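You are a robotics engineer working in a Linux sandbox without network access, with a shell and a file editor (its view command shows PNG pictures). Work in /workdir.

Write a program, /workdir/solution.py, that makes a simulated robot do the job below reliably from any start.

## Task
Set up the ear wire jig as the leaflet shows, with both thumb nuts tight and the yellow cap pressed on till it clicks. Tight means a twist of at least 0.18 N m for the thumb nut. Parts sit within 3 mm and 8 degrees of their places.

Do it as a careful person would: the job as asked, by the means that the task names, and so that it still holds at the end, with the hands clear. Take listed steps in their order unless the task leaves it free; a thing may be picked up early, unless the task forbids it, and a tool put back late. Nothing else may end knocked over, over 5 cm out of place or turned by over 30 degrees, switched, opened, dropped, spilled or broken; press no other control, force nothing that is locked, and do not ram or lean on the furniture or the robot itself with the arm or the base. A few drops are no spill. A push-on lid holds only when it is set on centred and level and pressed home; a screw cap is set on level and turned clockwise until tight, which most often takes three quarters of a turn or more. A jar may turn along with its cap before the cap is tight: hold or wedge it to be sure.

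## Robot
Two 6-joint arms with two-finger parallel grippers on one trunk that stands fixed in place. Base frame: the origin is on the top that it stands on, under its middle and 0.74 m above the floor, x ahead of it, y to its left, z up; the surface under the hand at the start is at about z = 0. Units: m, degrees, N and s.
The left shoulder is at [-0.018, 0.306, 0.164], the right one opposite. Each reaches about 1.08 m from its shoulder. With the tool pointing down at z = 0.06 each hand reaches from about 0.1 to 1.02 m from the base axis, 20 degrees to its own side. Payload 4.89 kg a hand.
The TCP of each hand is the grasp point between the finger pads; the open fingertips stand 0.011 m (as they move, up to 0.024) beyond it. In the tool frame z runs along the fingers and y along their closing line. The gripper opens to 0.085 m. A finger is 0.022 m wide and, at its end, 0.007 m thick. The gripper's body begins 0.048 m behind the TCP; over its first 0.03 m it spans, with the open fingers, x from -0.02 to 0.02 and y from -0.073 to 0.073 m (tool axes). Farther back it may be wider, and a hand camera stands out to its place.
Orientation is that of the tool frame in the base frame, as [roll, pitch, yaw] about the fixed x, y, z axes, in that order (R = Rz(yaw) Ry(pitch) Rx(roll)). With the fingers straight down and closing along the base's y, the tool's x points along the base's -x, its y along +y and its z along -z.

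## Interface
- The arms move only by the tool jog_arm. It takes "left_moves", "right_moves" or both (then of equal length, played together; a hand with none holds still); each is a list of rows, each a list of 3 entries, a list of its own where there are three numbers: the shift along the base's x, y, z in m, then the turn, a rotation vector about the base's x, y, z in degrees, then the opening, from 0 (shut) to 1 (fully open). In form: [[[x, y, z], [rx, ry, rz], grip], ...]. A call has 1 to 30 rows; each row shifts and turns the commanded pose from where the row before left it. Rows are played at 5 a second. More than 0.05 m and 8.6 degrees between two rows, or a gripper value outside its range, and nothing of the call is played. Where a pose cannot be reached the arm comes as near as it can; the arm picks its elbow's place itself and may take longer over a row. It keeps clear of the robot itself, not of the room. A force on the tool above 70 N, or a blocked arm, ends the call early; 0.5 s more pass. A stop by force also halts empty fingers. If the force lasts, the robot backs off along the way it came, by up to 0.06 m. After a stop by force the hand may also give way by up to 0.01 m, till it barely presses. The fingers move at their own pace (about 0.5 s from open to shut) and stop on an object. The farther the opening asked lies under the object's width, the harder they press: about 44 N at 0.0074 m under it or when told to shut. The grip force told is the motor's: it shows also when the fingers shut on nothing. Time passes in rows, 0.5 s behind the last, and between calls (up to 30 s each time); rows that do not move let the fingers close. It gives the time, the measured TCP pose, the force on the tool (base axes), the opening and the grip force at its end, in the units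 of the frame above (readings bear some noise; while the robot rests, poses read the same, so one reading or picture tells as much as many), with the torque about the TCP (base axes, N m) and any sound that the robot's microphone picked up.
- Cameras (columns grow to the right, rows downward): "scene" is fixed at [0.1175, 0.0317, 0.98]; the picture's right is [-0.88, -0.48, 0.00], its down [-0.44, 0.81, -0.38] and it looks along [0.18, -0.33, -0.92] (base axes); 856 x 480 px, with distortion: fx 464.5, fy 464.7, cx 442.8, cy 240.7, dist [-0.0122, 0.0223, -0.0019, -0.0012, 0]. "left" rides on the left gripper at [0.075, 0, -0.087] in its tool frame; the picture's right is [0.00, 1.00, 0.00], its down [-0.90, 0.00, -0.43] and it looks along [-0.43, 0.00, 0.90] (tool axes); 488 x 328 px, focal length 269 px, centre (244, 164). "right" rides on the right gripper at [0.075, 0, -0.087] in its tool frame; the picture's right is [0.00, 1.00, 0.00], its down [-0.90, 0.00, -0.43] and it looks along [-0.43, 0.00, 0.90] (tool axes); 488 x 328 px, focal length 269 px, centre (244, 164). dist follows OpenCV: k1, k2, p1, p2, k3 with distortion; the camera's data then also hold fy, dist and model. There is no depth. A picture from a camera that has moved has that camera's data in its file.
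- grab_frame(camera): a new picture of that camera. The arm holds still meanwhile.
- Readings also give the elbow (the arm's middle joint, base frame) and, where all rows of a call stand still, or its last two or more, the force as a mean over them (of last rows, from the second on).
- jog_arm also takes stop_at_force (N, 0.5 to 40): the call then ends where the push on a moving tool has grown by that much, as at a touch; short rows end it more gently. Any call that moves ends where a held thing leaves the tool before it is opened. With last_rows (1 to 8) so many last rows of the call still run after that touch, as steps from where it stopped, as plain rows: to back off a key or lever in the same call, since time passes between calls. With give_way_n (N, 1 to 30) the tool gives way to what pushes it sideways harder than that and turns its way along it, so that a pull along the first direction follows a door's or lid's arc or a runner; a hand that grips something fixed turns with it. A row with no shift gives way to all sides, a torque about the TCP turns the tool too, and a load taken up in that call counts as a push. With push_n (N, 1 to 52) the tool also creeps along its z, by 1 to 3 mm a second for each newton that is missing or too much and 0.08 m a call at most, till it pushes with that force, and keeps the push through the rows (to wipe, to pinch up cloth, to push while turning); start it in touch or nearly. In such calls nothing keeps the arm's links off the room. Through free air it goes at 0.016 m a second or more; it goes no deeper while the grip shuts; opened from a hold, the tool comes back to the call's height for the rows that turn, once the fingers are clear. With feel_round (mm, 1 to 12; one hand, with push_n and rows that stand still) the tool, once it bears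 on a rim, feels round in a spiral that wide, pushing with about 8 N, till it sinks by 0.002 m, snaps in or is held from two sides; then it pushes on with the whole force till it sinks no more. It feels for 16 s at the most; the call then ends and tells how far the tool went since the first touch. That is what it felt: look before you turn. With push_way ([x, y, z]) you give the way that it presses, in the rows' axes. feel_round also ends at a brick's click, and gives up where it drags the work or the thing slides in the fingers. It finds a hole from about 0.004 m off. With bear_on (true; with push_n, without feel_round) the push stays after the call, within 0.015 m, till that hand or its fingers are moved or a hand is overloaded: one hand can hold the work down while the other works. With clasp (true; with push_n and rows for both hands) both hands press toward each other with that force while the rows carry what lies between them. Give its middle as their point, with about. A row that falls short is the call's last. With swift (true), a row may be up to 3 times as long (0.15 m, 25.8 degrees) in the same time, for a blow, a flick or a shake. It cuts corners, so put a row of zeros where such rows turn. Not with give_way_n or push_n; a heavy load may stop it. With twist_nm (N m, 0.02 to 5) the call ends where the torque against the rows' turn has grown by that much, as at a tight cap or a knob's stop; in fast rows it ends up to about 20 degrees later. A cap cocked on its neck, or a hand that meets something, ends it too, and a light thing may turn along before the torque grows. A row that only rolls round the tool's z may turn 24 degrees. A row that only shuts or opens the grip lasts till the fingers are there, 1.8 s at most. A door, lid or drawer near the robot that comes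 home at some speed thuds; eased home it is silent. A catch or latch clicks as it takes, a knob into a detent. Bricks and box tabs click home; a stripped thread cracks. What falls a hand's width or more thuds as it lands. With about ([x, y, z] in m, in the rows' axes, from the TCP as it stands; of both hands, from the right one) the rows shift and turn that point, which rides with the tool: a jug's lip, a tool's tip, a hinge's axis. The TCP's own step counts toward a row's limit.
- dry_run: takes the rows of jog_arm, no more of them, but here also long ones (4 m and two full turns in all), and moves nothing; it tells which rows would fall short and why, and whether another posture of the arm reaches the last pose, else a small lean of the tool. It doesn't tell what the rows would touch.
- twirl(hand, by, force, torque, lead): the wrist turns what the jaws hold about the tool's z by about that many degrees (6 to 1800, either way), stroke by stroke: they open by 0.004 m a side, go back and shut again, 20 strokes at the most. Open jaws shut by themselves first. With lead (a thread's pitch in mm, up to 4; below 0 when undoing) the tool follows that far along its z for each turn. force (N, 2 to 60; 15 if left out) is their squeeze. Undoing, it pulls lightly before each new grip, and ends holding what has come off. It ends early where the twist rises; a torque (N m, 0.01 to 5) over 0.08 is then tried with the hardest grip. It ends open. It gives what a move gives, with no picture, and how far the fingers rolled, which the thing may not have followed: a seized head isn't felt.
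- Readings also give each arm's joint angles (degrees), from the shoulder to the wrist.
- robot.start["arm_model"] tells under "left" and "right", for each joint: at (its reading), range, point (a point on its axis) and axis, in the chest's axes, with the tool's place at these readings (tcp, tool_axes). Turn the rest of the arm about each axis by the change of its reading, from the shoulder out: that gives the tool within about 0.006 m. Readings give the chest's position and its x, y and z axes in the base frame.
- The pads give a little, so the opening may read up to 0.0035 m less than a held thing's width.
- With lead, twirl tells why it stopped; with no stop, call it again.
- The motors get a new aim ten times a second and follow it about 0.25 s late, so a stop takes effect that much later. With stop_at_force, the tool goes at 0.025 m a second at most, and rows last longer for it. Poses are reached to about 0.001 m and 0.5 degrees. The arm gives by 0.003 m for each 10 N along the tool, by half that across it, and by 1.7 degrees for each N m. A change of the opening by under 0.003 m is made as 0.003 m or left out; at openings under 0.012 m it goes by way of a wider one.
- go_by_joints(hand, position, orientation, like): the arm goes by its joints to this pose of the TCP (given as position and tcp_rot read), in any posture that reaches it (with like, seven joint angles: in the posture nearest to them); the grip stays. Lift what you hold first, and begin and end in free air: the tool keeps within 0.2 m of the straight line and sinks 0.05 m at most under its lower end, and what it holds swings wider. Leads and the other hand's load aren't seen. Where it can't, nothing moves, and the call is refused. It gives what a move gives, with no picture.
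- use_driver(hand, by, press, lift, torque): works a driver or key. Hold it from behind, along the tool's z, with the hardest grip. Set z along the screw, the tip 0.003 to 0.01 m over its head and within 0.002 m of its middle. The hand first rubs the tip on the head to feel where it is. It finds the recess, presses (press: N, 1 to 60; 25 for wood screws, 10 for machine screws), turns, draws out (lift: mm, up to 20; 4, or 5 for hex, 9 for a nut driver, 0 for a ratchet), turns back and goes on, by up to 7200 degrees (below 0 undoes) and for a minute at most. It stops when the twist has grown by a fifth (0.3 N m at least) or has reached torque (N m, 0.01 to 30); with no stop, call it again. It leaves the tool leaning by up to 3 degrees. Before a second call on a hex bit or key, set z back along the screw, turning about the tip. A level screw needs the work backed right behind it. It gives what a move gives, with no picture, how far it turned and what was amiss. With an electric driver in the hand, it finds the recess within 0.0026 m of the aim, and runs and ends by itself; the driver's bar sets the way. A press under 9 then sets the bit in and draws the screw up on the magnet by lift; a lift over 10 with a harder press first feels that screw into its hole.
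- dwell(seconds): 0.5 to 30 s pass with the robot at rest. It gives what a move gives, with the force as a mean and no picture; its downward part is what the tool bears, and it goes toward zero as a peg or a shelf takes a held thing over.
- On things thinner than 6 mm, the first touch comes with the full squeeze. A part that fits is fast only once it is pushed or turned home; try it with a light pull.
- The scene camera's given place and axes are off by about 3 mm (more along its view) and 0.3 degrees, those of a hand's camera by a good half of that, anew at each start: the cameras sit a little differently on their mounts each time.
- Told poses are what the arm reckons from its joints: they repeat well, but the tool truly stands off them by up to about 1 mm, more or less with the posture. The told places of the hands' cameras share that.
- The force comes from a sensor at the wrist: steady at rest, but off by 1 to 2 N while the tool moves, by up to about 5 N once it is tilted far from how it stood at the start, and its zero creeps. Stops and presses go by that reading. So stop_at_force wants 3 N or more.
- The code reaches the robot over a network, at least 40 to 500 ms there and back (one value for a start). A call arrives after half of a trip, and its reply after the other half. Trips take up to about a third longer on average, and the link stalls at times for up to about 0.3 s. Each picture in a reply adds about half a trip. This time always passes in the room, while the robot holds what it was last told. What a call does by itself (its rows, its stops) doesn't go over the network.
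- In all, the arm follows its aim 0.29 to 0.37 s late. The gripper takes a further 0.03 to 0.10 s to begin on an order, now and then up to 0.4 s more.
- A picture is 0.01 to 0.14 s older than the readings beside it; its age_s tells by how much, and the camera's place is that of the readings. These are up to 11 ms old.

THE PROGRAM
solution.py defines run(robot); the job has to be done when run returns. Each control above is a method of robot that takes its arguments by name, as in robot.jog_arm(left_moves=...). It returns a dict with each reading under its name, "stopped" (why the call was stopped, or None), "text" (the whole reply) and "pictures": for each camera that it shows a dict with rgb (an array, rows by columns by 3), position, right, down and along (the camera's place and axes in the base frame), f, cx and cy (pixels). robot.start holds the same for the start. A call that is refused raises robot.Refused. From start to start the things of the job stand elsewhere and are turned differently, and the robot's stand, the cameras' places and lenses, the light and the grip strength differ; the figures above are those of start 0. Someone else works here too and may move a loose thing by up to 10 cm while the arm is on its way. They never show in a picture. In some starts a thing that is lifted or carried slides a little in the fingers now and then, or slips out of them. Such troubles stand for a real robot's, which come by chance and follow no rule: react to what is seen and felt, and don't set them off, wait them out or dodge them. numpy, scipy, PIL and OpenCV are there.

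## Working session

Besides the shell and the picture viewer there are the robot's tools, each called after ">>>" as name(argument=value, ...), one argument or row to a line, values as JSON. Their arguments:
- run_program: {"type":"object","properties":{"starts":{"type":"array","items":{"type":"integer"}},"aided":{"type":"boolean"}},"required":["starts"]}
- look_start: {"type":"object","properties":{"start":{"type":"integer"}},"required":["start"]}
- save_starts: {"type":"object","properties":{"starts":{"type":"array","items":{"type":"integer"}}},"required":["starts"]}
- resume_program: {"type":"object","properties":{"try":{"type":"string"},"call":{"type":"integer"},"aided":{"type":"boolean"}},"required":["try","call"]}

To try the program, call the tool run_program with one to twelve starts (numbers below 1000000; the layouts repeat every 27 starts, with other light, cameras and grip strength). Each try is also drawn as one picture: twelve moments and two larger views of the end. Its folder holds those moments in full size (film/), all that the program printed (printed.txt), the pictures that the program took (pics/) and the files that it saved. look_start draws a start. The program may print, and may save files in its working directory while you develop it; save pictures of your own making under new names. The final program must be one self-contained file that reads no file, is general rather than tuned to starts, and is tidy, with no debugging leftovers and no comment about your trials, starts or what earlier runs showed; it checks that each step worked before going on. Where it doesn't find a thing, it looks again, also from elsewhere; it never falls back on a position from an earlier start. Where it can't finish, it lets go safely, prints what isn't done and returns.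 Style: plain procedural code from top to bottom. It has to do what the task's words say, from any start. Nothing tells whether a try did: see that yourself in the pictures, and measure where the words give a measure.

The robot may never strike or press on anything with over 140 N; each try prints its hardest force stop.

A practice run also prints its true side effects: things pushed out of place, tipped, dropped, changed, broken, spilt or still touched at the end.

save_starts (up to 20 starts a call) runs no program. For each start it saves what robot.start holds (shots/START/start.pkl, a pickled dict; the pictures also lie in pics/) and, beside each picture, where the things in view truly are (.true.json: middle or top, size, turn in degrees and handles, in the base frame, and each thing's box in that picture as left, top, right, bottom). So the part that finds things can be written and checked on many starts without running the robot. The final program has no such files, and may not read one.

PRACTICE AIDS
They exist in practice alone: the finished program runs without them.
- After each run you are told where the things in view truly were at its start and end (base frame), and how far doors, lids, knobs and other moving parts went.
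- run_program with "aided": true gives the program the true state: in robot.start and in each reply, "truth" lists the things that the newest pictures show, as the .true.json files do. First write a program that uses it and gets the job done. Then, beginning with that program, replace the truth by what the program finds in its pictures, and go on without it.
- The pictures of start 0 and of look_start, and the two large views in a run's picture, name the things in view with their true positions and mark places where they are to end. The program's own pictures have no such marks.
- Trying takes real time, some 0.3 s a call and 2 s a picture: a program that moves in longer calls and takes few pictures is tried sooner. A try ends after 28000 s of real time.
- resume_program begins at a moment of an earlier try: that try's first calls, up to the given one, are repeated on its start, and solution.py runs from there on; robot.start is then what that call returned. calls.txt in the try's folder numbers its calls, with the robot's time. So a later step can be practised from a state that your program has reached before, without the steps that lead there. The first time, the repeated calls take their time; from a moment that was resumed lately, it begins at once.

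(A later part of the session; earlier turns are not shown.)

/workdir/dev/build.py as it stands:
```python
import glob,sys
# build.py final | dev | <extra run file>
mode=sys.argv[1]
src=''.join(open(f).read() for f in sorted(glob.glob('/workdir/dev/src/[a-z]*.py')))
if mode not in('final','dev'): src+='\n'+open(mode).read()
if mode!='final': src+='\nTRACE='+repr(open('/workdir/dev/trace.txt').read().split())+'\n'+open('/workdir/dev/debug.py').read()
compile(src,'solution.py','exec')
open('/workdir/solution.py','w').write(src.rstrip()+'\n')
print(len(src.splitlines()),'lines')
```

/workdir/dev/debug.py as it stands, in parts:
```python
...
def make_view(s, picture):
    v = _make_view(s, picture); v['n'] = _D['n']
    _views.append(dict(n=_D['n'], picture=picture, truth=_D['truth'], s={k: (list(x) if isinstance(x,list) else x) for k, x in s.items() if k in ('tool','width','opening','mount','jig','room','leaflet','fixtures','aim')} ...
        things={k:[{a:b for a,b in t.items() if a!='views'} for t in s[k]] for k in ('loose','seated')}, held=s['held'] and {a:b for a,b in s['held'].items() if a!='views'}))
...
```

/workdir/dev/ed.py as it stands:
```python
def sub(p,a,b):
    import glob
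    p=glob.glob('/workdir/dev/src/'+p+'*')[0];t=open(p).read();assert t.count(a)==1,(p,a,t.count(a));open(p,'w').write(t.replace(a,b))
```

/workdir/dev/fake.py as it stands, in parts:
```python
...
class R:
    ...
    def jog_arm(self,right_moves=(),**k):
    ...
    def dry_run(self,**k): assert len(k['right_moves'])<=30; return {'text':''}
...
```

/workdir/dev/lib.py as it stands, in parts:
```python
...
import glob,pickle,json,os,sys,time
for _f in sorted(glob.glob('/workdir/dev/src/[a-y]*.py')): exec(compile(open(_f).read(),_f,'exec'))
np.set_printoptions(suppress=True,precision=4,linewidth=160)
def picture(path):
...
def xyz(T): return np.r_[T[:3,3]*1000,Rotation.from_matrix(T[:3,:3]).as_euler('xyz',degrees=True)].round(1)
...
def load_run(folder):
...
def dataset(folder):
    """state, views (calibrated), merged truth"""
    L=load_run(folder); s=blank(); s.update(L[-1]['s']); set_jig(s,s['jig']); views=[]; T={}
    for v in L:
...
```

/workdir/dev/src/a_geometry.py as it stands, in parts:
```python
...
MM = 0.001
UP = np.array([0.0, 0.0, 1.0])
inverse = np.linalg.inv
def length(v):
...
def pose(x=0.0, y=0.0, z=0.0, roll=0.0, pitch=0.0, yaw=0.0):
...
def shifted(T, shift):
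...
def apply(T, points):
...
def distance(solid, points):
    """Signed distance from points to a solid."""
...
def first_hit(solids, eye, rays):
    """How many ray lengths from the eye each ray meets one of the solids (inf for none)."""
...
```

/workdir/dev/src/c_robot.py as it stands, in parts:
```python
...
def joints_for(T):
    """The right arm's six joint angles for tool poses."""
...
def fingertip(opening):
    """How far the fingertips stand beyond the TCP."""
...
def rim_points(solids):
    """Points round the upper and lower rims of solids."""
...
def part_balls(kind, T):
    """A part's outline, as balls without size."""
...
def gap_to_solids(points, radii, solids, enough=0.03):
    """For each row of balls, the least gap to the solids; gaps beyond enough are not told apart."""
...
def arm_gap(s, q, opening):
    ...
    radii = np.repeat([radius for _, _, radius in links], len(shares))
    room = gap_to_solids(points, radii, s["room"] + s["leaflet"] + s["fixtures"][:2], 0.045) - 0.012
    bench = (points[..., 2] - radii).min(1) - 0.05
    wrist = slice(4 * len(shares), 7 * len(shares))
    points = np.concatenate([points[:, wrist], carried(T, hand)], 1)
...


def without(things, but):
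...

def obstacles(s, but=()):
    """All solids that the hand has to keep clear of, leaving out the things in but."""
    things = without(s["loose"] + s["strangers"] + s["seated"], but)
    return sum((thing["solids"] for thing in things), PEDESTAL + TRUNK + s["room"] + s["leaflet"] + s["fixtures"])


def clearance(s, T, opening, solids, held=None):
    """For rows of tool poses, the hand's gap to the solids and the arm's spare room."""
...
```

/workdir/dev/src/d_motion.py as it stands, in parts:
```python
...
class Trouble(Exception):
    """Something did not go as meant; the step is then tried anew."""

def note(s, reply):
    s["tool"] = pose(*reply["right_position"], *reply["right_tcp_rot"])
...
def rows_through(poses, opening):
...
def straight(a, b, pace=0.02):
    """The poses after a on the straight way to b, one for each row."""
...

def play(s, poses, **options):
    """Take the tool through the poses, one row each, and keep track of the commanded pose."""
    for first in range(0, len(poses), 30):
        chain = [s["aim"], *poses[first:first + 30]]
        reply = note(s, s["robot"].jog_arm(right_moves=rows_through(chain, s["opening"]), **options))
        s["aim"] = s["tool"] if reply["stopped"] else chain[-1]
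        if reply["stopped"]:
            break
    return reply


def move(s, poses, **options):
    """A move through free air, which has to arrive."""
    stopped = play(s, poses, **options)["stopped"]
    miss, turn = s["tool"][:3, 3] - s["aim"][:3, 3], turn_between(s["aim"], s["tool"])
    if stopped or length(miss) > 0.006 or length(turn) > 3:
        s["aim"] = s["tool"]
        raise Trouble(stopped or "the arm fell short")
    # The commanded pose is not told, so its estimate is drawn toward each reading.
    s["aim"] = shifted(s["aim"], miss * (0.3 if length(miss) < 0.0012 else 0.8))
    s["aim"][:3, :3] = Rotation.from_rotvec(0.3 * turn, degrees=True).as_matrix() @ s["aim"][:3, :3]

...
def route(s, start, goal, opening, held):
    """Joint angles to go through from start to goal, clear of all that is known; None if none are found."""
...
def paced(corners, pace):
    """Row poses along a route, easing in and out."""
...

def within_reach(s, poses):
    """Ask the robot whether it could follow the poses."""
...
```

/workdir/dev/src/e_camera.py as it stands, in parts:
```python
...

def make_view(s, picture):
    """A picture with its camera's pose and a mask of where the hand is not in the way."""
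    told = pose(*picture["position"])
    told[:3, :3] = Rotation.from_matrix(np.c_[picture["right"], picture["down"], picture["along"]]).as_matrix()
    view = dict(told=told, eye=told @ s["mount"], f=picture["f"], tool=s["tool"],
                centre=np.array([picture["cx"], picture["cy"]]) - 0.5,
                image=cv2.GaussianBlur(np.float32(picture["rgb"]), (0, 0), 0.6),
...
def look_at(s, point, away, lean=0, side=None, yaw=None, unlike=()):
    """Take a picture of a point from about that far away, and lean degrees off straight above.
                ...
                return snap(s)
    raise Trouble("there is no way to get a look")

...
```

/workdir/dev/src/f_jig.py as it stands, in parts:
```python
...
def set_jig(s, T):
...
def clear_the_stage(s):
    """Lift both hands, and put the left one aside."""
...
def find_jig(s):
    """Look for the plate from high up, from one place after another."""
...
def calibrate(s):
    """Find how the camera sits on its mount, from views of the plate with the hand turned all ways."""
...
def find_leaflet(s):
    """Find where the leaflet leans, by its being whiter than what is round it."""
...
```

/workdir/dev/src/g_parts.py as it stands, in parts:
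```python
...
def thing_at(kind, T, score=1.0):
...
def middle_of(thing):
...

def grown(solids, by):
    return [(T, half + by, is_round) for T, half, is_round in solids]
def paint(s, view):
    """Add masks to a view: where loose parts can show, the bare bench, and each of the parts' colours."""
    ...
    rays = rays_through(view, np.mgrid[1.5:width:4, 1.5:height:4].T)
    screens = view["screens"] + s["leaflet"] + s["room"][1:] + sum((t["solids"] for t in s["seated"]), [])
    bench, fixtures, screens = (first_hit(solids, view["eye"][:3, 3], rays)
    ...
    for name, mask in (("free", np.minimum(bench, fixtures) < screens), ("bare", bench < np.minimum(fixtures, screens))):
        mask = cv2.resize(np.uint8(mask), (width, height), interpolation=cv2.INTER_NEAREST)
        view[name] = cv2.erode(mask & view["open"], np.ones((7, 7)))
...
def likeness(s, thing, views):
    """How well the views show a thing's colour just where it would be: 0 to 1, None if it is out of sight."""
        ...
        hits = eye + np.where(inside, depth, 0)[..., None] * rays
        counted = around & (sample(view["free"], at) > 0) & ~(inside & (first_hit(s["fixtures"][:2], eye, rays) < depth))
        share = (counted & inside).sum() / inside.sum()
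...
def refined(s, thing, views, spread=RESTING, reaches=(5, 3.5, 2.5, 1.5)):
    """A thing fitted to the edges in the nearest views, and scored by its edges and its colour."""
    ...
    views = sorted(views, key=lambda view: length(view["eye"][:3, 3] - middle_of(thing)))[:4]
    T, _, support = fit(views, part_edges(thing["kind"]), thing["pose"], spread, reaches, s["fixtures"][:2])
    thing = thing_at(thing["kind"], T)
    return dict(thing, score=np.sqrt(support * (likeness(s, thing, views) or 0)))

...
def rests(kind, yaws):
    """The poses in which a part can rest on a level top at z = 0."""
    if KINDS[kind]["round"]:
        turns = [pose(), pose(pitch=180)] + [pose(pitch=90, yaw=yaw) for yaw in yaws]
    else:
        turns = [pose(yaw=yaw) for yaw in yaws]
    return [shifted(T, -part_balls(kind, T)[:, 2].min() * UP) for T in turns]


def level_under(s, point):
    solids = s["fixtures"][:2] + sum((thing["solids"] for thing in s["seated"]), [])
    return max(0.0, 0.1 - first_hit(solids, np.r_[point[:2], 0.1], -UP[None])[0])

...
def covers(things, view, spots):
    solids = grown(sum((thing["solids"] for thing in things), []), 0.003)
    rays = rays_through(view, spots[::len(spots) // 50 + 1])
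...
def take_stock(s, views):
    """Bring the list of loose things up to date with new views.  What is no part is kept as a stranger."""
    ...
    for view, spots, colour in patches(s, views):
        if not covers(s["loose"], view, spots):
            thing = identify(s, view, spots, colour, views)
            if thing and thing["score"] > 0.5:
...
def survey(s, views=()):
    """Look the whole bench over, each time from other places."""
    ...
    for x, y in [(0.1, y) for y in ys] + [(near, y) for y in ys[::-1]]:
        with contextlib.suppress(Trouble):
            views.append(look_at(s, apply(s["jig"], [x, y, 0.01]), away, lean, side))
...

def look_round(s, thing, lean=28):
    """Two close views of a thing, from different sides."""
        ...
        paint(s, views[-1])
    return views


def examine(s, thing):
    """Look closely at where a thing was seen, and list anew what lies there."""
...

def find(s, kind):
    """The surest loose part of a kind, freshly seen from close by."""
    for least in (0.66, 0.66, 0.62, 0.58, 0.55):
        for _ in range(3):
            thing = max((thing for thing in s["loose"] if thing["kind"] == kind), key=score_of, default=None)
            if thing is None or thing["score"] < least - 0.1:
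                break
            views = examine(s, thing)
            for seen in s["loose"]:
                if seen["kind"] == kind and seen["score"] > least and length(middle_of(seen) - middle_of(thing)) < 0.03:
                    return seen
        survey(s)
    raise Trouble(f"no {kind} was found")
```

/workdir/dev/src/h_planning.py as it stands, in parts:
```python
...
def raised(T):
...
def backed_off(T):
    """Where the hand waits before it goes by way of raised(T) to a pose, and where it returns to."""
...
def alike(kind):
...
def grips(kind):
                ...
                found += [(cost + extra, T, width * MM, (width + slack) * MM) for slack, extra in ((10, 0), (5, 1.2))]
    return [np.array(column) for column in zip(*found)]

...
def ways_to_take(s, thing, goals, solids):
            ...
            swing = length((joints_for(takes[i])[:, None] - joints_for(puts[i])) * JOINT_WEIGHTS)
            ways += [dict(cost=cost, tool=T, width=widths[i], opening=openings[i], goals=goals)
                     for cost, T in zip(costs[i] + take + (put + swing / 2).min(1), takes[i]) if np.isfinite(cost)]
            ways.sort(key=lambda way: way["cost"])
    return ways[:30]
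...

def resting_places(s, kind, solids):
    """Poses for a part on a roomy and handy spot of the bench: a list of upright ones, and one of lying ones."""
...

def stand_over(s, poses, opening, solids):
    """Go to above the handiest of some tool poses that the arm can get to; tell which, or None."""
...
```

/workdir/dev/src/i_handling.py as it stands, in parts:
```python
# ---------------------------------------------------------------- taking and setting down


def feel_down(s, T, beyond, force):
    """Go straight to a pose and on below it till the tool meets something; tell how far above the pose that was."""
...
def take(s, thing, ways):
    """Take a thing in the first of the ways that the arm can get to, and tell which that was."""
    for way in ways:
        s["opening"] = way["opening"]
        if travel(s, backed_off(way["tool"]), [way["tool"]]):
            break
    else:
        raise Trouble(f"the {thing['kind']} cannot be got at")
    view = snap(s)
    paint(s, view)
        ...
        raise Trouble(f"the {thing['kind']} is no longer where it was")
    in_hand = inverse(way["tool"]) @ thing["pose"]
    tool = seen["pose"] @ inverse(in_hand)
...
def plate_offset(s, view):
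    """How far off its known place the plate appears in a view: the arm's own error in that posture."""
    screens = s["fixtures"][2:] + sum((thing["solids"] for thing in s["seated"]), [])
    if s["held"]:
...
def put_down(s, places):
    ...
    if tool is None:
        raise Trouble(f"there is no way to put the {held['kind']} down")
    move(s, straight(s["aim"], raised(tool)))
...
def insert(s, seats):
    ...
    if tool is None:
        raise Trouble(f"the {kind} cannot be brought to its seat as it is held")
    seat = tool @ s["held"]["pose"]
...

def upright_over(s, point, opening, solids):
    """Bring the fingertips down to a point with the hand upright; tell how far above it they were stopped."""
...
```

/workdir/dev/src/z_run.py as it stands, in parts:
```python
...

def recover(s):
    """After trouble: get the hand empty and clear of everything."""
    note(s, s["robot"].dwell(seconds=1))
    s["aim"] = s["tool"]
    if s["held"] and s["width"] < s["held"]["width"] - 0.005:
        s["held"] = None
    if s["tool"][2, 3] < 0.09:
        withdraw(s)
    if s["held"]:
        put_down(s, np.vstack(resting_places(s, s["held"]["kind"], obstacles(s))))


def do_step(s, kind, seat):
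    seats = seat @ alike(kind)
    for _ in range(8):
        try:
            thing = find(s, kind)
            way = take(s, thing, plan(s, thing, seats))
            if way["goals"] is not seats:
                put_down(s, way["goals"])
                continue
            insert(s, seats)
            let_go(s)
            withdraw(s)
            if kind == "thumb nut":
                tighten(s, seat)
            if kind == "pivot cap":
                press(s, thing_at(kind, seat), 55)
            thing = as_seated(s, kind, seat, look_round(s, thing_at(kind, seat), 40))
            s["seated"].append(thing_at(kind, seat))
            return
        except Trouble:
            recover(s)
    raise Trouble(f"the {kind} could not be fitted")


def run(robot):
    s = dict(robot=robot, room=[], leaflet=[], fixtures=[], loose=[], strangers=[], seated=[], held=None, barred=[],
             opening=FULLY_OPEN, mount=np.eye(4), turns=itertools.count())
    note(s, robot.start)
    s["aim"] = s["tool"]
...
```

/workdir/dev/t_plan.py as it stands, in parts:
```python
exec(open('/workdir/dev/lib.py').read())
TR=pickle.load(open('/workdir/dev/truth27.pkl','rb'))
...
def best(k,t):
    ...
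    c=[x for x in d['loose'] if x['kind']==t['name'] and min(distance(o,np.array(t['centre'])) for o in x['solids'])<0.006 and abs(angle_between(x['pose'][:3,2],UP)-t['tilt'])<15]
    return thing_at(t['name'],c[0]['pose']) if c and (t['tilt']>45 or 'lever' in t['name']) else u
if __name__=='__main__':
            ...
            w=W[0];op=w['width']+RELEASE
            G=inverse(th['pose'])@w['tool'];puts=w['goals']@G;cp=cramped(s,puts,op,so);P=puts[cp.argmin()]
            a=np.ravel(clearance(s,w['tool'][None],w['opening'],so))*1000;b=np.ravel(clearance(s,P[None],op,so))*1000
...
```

```bash
cd /workdir && cat > /tmp/e.py <<'E'
exec(open('/workdir/dev/ed.py').read())
def between(p,a,b,new):
    import glob
    p=glob.glob('/workdir/dev/src/'+p+'*')[0];t=open(p).read();i=t.index(a);j=t.index(b,i+1) if b else len(t);open(p,'w').write(t[:i]+new+t[j:])
open('/workdir/dev/ed.py','a').write('''def between(p,a,b,new):
    import glob
    p=glob.glob('/workdir/dev/src/'+p+'*')[0];t=open(p).read();i=t.index(a);j=t.index(b,i+1) if b else len(t);open(p,'w').write(t[:i]+new+t[j:])
''')
# motion
between('d_','def play(','def move(','''def play(s, poses, **options):
    """Take the tool through the poses, one row each, and keep track of the commanded pose.

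    If a link of the arm touches anything, the arm goes back a little, and that posture is barred.
    """
    for first in range(0, len(poses), 30):
        chain = [s["aim"], *poses[first:first + 30]]
        reply = note(s, s["robot"].jog_arm(right_moves=rows_through(chain, s["opening"]), **options))
        s["aim"] = s["tool"] if reply["stopped"] else chain[-1]
        if "leant on" in reply["text"]:
            s["barred"].append(joints_for(s["tool"]))
            got_to = length(np.array(chain)[:, :3, 3] - s["tool"][:3, 3]).argmin()
            back = [s["aim"]] + straight(s["aim"], chain[max(0, got_to - 3)])
            note(s, s["robot"].jog_arm(right_moves=rows_through(back, s["opening"])))
            raise Trouble("the arm touched something")
        if reply["stopped"]:
            break
    return reply


''')
between('d_','def within_reach(',None,'''def clear_way(s, goal, beyond=()):
    """Row poses that lead to goal, if the robot says that it can follow them and go on beyond; else None."""
    corners = route(s, s["aim"], goal, max(s["opening"], s["width"]), s["held"])
    if corners is None:
        return None
    poses = paced(corners, 0.025 if s["held"] else 0.04)
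    some = [poses[i] for i in np.unique(np.linspace(0, len(poses) - 1, 30 - len(beyond)).round().astype(int))]
    try:
        text = s["robot"].dry_run(right_moves=rows_through([s["aim"], *some, *beyond], s["opening"]))["text"]
    except s["robot"].Refused:
        return None
    return None if "would fall short" in text else poses


def travel(s, goal, beyond=()):
    """Go to goal if there is a clear way; tell whether there was."""
    poses = clear_way(s, goal, beyond)
    if poses:
        move(s, poses)
    return bool(poses)


''')
sub('e_','''def make_view(s, picture):
    """A picture with its camera's pose and a mask of where the hand is not in the way."""
    told = pose(*picture["position"])
    told[:3, :3] = Rotation.from_matrix(np.c_[picture["right"], picture["down"], picture["along"]]).as_matrix()
    view = dict(told=told, eye=told @ s["mount"], f=picture["f"], tool=s["tool"],
''','''def told_pose(picture):
    T = pose(*picture["position"])
    T[:3, :3] = Rotation.from_matrix(np.c_[picture["right"], picture["down"], picture["along"]]).as_matrix()
    return T


def make_view(s, picture):
    """A picture with its camera's pose and a mask of where the hand is not in the way."""
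    told = told_pose(picture)
    view = dict(told=told, eye=told @ s["mount"], f=picture["f"], tool=told @ inverse(s["camera"]),
''')
# parts
sub('g_','''def grown(solids, by):''','''def jig_so_far(s):
    """The solids of the plate, the rack and the parts that are in their seats."""
    return s["fixtures"][:2] + solids_of(s["seated"])


def grown(solids, by):''')
sub('c_','''def obstacles(s, but=()):''','''def solids_of(things):
    return [solid for thing in things for solid in thing["solids"]]


def obstacles(s, but=()):''')
sub('c_','''    return sum((thing["solids"] for thing in things), PEDESTAL + TRUNK + s["room"] + s["leaflet"] + s["fixtures"])''','''    return PEDESTAL + TRUNK + s["room"] + s["leaflet"] + s["fixtures"] + solids_of(things)''')
between('g_','    screens = view["screens"] + s["leaflet"]','        mask = cv2.resize','''    bench, jig, screens = (first_hit(solids, view["eye"][:3, 3], rays) for solids in (
        s["room"][:1], s["fixtures"] + solids_of(s["seated"]), view["screens"] + s["leaflet"] + s["room"][1:]))
    for name, mask in (("free", np.minimum(bench, jig) < screens), ("bare", bench < np.minimum(jig, screens))):
''')
sub('g_','''~(inside & (first_hit(s["fixtures"][:2], eye, rays) < depth))''','''~(inside & (first_hit(jig_so_far(s), eye, rays) < depth))''')
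sub('g_','''spread, reaches, s["fixtures"][:2])''','''spread, reaches, jig_so_far(s))''')
sub('g_','''    solids = s["fixtures"][:2] + sum((thing["solids"] for thing in s["seated"]), [])
    return max(0.0, 0.1 - first_hit(solids, ''','''    return max(0.0, 0.1 - first_hit(jig_so_far(s), ''')
sub('g_','''    solids = grown(sum((thing["solids"] for thing in things), []), 0.003)''','''    solids = grown(solids_of(things), 0.003)''')
sub('g_','''        if not covers(s["loose"], view, spots):
''','''        seated = [thing for thing in s["seated"] if colour in (KINDS[thing["kind"]]["colour"], "black", "white")]
        if not covers(s["loose"] + seated, view, spots):
''')
sub('g_','''    return dict(thing, score=np.sqrt(support * (likeness(s, thing, views) or 0)))''','''    return dict(thing, support=support, score=np.sqrt(support * (likeness(s, thing, views) or 0)))''')
between('g_','def look_round(','def examine(','''def look_round(s, thing, lean=28, views=()):
    """Add two close views of a thing, from new sides, to some views."""
    rim = rim_points(thing["solids"])
    point, away = (rim.min(0) + rim.max(0)) / 2, 0.18 + 0.4 * np.ptp(rim, axis=0).max()
    for _ in range(2):
        views = [*views, look_at(s, point, away, lean, unlike=views)]
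        paint(s, views[-1])
    return views


''')
between('g_','''    return views


def find(''',None,'''

def find(s, kind):
    """A loose part of a kind, freshly seen from close by.  The longer the search, the less sure it has to be."""

    def trust(thing):
        away = length(middle_of(thing) - s["jig"][:3, 3])
        return thing["score"] - np.interp(away, [0.38, 0.44], [0, 0.12])

    def near(thing, places):
        return any(length(middle_of(thing) - place) < 0.03 for place in places)

    for least in (0.68, 0.65, 0.62, 0.58, 0.55):
        examined = []
        for _ in range(8):
            things = sorted((thing for thing in s["loose"] if thing["kind"] == kind), key=trust, reverse=True)
            seen = [thing for thing in things if near(thing, examined)]
            if seen and trust(seen[0]) > least:
                return seen[0]
            for thing in without(things, seen)[:1]:
                with contextlib.suppress(NoWay):
                    s["loose"] = without(s["loose"], [thing]) + [thing := dict(thing, score=0.5)]
                    examined.append(middle_of(thing))
                    examine(s, thing)
        survey(s)
    raise Trouble(f"no {kind} was found")


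''')
sub('g_','with contextlib.suppress(Trouble):','with contextlib.suppress(NoWay):')
sub('e_','raise Trouble("there is no way to get a look")','raise NoWay("there is no way to get a look")')
sub('d_','''def note(''','''class NoWay(Trouble):
    """No clear way was found for the arm, which has not moved."""


def note(''')
# planning
sub('h_','''    return [np.array(column) for column in zip(*found)]''','''    if KINDS[kind]["round"]:
        # A part that lies close along something else can still be taken by its two ends.
        tall = rim_points(KINDS[kind]["solids"])[:, 2].max()
        for side, past in itertools.product((-6, 0, 6), (2, 4, 8)):
            T = pose(z=tall / 2, roll=90, yaw=-90) @ shifted(DOWN, [side * MM, 0, fingertip(tall) - past * MM])
            found.append((6 + abs(side) / 10 - past / 5, T, tall, tall + 0.006))
    return [np.array(column) for column in zip(*found)]''')
sub('h_','''            ways += [dict(cost=cost, tool=T, width=widths[i], opening=openings[i], goals=goals)
                     for cost, T in zip(costs[i] + take + (put + swing / 2).min(1), takes[i]) if np.isfinite(cost)]
''','''            total = costs[i] + take[:, None] + put + swing / 2
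            ways += [dict(cost=row.min(), take=T, put=puts[i][row.argmin()], width=widths[i], opening=openings[i],
                          goals=goals) for row, T in zip(total, takes[i]) if np.isfinite(row.min())]
''')
between('h_','def resting_places(','def stand_over(','''def resting_places(s, kind, T, solids):
    """Poses for a part, tilted as in T and turned all ways, on a roomy and handy spot of the bench."""
    spots = apply(s["jig"], np.mgrid[-0.22:0.15:0.01, -0.3:0.31:0.01, 0:1].reshape(3, -1).T)
    room = np.min([distance(solid, spots) for solid in without(solids, s["room"][:1])], axis=0)
    spot = spots[np.argmax(np.minimum(room, 0.1) - 0.3 * np.maximum(0, 0.45 - length(spots - SHOULDER)))]
    rim = part_balls(kind, T)[:, :3]
    T = shifted(T, -np.r_[rim[:, :2].mean(0), rim[:, 2].min()])
    return np.array([pose(*spot, yaw=yaw) @ T for yaw in range(0, 360, 30)])


def plan(s, thing, seats):
    """Ways to take a thing to its seat, or else to a resting place from which that is easier."""
    kind, solids = thing["kind"], obstacles(s, [thing])
    is_round = KINDS[kind]["round"]
    ways, goals = ways_to_take(s, thing, seats, solids), seats
    for pitch, bother in [(0, 1.5)] + [(90, 2.5)] * is_round:
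        if least_cost(ways) < 7:
            break
        places = resting_places(s, kind, pose(pitch=pitch), solids)
        distinct = places[:1] if is_round and not pitch else places
        onward = np.resize([least_cost(ways_to_take(s, thing_at(kind, T), goals, solids)) for T in distinct], 12)
        for limit in onward.min() + np.array([0.3, 1.5])[:len(distinct)]:
            handy = places[onward < limit]
            handy = np.vstack([handy, handy @ pose(yaw=180)]) if pitch else handy
            if len(handy) and limit + bother < least_cost(ways):
                detours = ways_to_take(s, thing, handy, solids)
                ways += [dict(way, cost=max(way["cost"], limit) + bother) for way in detours]
                ways.sort(key=lambda way: way["cost"])
        goals = np.vstack([goals, places[np.isfinite(onward)]])
    return ways


''')
E
python /tmp/e.py; sed -i "s/w\['tool'\]/w['take']/g" dev/t_plan.py
python - <<'E'
t=open('/workdir/dev/lib.py').read()
t=t.replace("set_jig(s,s['jig']); views","set_jig(s,s['jig']); s.setdefault('camera',inverse(L[3]['s']['tool'])@told_pose(L[3]['picture'])); views")
open('/workdir/dev/lib.py','w').write(t)
t=open('/workdir/dev/t_plan.py').read()
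t=t.replace("    return thing_at(t['name'],c[0]","    if k==15 and 'large' in t['name']: return thing_at(t['name'],pose(.348,-.692,.0167,pitch=90))\n    return thing_at(t['name'],c[0]")
open('/workdir/dev/t_plan.py','w').write(t)
E
export OMP_NUM_THREADS=1; python dev/t_plan.py 12 19 1 > /tmp/p0 2>&1 & python dev/t_plan.py 15 26 13 > /tmp/p1 2>&1; wait; cat /tmp/p0 /tmp/p1
```

```text
12 46s NONE stop peg
19 111s sma>rest c8.6 40/40 h3.2,3.1 a7,33 | sma c7.1 40/50 h3.3,2.5 a16,26 | peg>rest c10.3 10/10 h2.1,1.9 a11,15 | peg c8.9 50/40 h2.0,2.4 a25,18
1 95s lar>rest c7.9 24/25 h2.2,2.5 a12,28 | peg>rest c10.3 20/20 h2.1,1.9 a5,33 | peg c8.9 50/40 h2.0,2.4 a25,18
15 54s twirl [ 1.  4.  8. 11. 15. 18. 22. 23. 24.] | peg>rest c9.2 30/60 h1.7,13.1 a31,14
26 103s sma>rest c9.6 30/30 h3.4,3.1 a-2,25 | peg>rest c10.3 0/0 h2.0,5.0 a16,33 | peg c8.8 50/40 h2.0,2.4 a25,33
13 74s peg>rest c10.3 10/10 h2.0,1.9 a-1,33 | peg>rest c9.1 30/60 h2.0,13.1 a7,14
```

```bash
cd /workdir && cat > /tmp/e.py <<'E'
exec(open('/workdir/dev/ed.py').read())
sub('c_','''    room = gap_to_solids(points, radii, s["room"] + s["leaflet"] + s["fixtures"][:2], 0.045) - 0.012
    bench = (points[..., 2] - radii).min(1) - 0.05
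''','''    room = gap_to_solids(points, radii, s["room"] + s["leaflet"] + s["fixtures"] + solids_of(s["seated"]), 0.045) - 0.012
    bench = (points[..., 2] - radii).min(1) - 0.036
''')
sub('i_','''    """Take a thing in the first of the ways that the arm can get to, and tell which that was."""
    for way in ways:
        s["opening"] = way["opening"]
        if travel(s, backed_off(way["tool"]), [way["tool"]]):
            break
    else:
        raise Trouble(f"the {thing['kind']} cannot be got at")
''','''    """Take a thing in the first of the ways that the arm can follow to its end, and tell which that was."""
    for way in ways:
        s["opening"] = way["opening"]
        if clear_way(s, backed_off(way["put"]), [way["put"]]) and travel(s, backed_off(way["take"]), [way["take"]]):
            break
    else:
        raise NoWay(f"the {thing['kind']} cannot be got at")
''')
sub('i_','''inverse(way["tool"]) @ thing["pose"]''','''inverse(way["take"]) @ thing["pose"]''')
sub('i_','''s["fixtures"][2:] + sum((thing["solids"] for thing in s["seated"]), [])''','''s["fixtures"][2:] + solids_of(s["seated"])''')
sub('i_','''raise Trouble(f"there is no way to put''','''raise NoWay(f"there is no way to put''')
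sub('i_','''raise Trouble(f"the {kind} cannot be brought''','''raise NoWay(f"the {kind} cannot be brought''')
between('i_','def upright_over(',None,'''def come_down_on(s, point, opening, solids):
    """Bring the fingertips down to a point, the hand as upright as it can be; tell how far above it they stopped."""
    s["opening"] = opening
    outward = np.degrees(np.arctan2(*(point - SHOULDER)[1::-1]))
    for lean in (0, 1.5, 3, 5, 10, 20):
        over = pose(*point, pitch=lean, yaw=outward)
        poses = np.array([over @ pose(z=fingertip(opening), yaw=yaw) @ DOWN for yaw in range(0, 360, 15)])
        poses = poses[clearance(s, shifted(poses, -0.007 * UP), opening, [])[1] > 0.005]
        if len(poses) and (tool := stand_over(s, poses, opening, solids)) is not None:
            move(s, straight(s["aim"], raised(tool)))
            return feel_down(s, tool, 0, 5)
    raise NoWay("the hand cannot stand upright there")


def tighten(s, seat):
    """Run down the thumb nut that stands on its stud, till it is tight."""
    if come_down_on(s, apply(seat, [0, 0, 0.0105]), 0.034, obstacles(s)) > 0.002:
        raise Trouble("the thumb nut is not on its stud")
    for _ in range(6):
        reply = note(s, s["robot"].twirl(hand="right", by=900, force=30, torque=TIGHT, lead=1))
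        s["aim"], s["opening"] = s["tool"], s["width"]
        if "rose to the torque" in reply["text"]:
            return withdraw(s)
    raise Trouble("the thumb nut did not get tight")


def press(s, thing, force):
    """Press on a thing's top with the shut fingers till it clicks or the force is reached; tell whether it clicked."""
    top = np.r_[thing["pose"][:2, 3], rim_points(thing["solids"])[:, 2].max()]
    come_down_on(s, top - 0.002 * UP, 0, obstacles(s))
    touch, rest, clicked = s["aim"], s["force"][2], False
    for depth in np.arange(0.002, 0.03, 0.0015):
        reply = play(s, [shifted(touch, -depth * UP)])
        clicked = "snap" in reply["text"] or "click" in reply["text"]
        if clicked or reply["stopped"] or s["force"][2] - rest > force:
            break
    play(s, straight(s["aim"], touch, 0.004))
    withdraw(s)
    return clicked


def as_seated(s, kind, seat, views):
    """A part as it is found at its seat in some views."""
    views = [dict(view, eye=shifted(view["eye"], -plate_offset(s, view))) for view in views]
    guesses = [thing_at(kind, shifted(seat, up * UP)) for up in np.arange(0, 0.016, 0.003)]
    return max((refined(s, guess, views, [0.0005, 0.0005, 0.003, 0.03, 0.03, 0.03]) for guess in guesses), key=score_of)


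''')
sub('i_','''def feel_down(''','''TIGHT = 0.28


def feel_down(''')
sub('i_','''setting down


TIGHT''','''setting down

TIGHT''')
between('z_','def recover(',None,'''def recover(s):
    """After trouble: get the hand empty and clear of everything."""
    note(s, s["robot"].dwell(seconds=2))
    s["aim"], held = s["tool"], s["held"]
    dropped = held and s["width"] < held["width"] - 0.005
    if dropped:
        s["held"] = None
    if s["tool"][2, 3] < 0.09:
        withdraw(s)
    if dropped:
        take_stock(s, look_round(s, thing_at(held["kind"], pose(*s["tool"][:2, 3]))))
        survey(s)
    elif held:
        for tilt in (np.eye(4), pose(pitch=90), s["tool"] @ held["pose"]):
            with contextlib.suppress(NoWay):
                return put_down(s, resting_places(s, held["kind"], tilt, obstacles(s)))
        raise NoWay(f"there is no way to put the {held['kind']} down")


def fetch(s, kind, seat):
    """Find a part and set it into its seat, by way of resting places where it has to be gripped anew."""
    seats = seat @ alike(kind)
    for _ in range(4):
        thing = find(s, kind)
        way = take(s, thing, plan(s, thing, seats))
        if way["goals"] is seats:
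            insert(s, seats)
            let_go(s)
            return withdraw(s)
        put_down(s, way["goals"])
    raise Trouble(f"no fitting grip on the {kind} was found")


def do_step(s, kind, seat):
    for attempt in range(8):
        try:
            if attempt:
                recover(s)
            fetch(s, kind, seat)
            if kind == "thumb nut":
                tighten(s, seat)
            if kind == "pivot cap":
                press(s, thing_at(kind, seat), 55)
            thing = as_seated(s, kind, seat, look_round(s, thing_at(kind, seat), 40))
            s["seated"].append(thing_at(kind, seat))
            return
        except Trouble:
            pass
    raise Trouble(f"the {kind} could not be fitted")


def run(robot):
    s = dict(robot=robot, room=[], leaflet=[], fixtures=[], loose=[], strangers=[], seated=[], held=None, barred=[],
             opening=FULLY_OPEN, mount=np.eye(4), turns=itertools.count())
    note(s, robot.start)
    s["aim"], s["camera"] = s["tool"], inverse(s["tool"]) @ told_pose(robot.start["pictures"]["right"])
    try:
        clear_the_stage(s)
        find_jig(s)
        find_leaflet(s)
        survey(s, calibrate(s))
        for kind, seat in STEPS:
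            do_step(s, kind, s["jig"] @ seat)
    except Trouble as why:
        print("Not done:", why)
''')
E
python /tmp/e.py; sed -i "s/'fixtures','aim')/'fixtures','aim','camera')/" dev/debug.py; echo "find take check_hold put_down insert tighten press as_seated recover survey feel_down do_step" > dev/trace.txt; python dev/build.py dev; python dev/names.py; OMP_NUM_THREADS=1 python dev/t_plan.py 12; grep -h -o "heard[^']*" runs/014*/log.txt | sort | uniq -c;  python - <<'E'
exec(open('/workdir/dev/lib.py').read())
L=load_run('/workdir/runs/014_start54');print([xyz(inverse(v['s']['tool'])@told_pose(v['picture'])).tolist() for v in L[::14]]);print(L[0]['picture']['position'],L[0]['picture']['right'])
E
```

```text
1503 lines
unused ['least_squares', 'LEANING', 'xyz', 'run'] long [306, 1000, 1025, 1111, 1274, 1284]
12 58s peg>rest c10.1 70/70 h12.7,12.7 a6,6
      3 heard: snap
[[75.3, 1.3, -86.7, -25.5, 0.0, 89.9], [75.1, 1.3, -86.9, -25.5, 0.0, 89.8], [75.5, 1.8, -86.4, -25.5, 0.1, 89.9], [75.3, 1.5, -86.7, -25.5, 0.0, 89.9], [75.2, 1.2, -86.9, -25.5, 0.1, 89.8], [75.3, 1.6, -86.7, -25.5, -0.0, 89.9]]
[ 0.2739 -0.4187  0.4999] [-0.002   1.     -0.0013]
```

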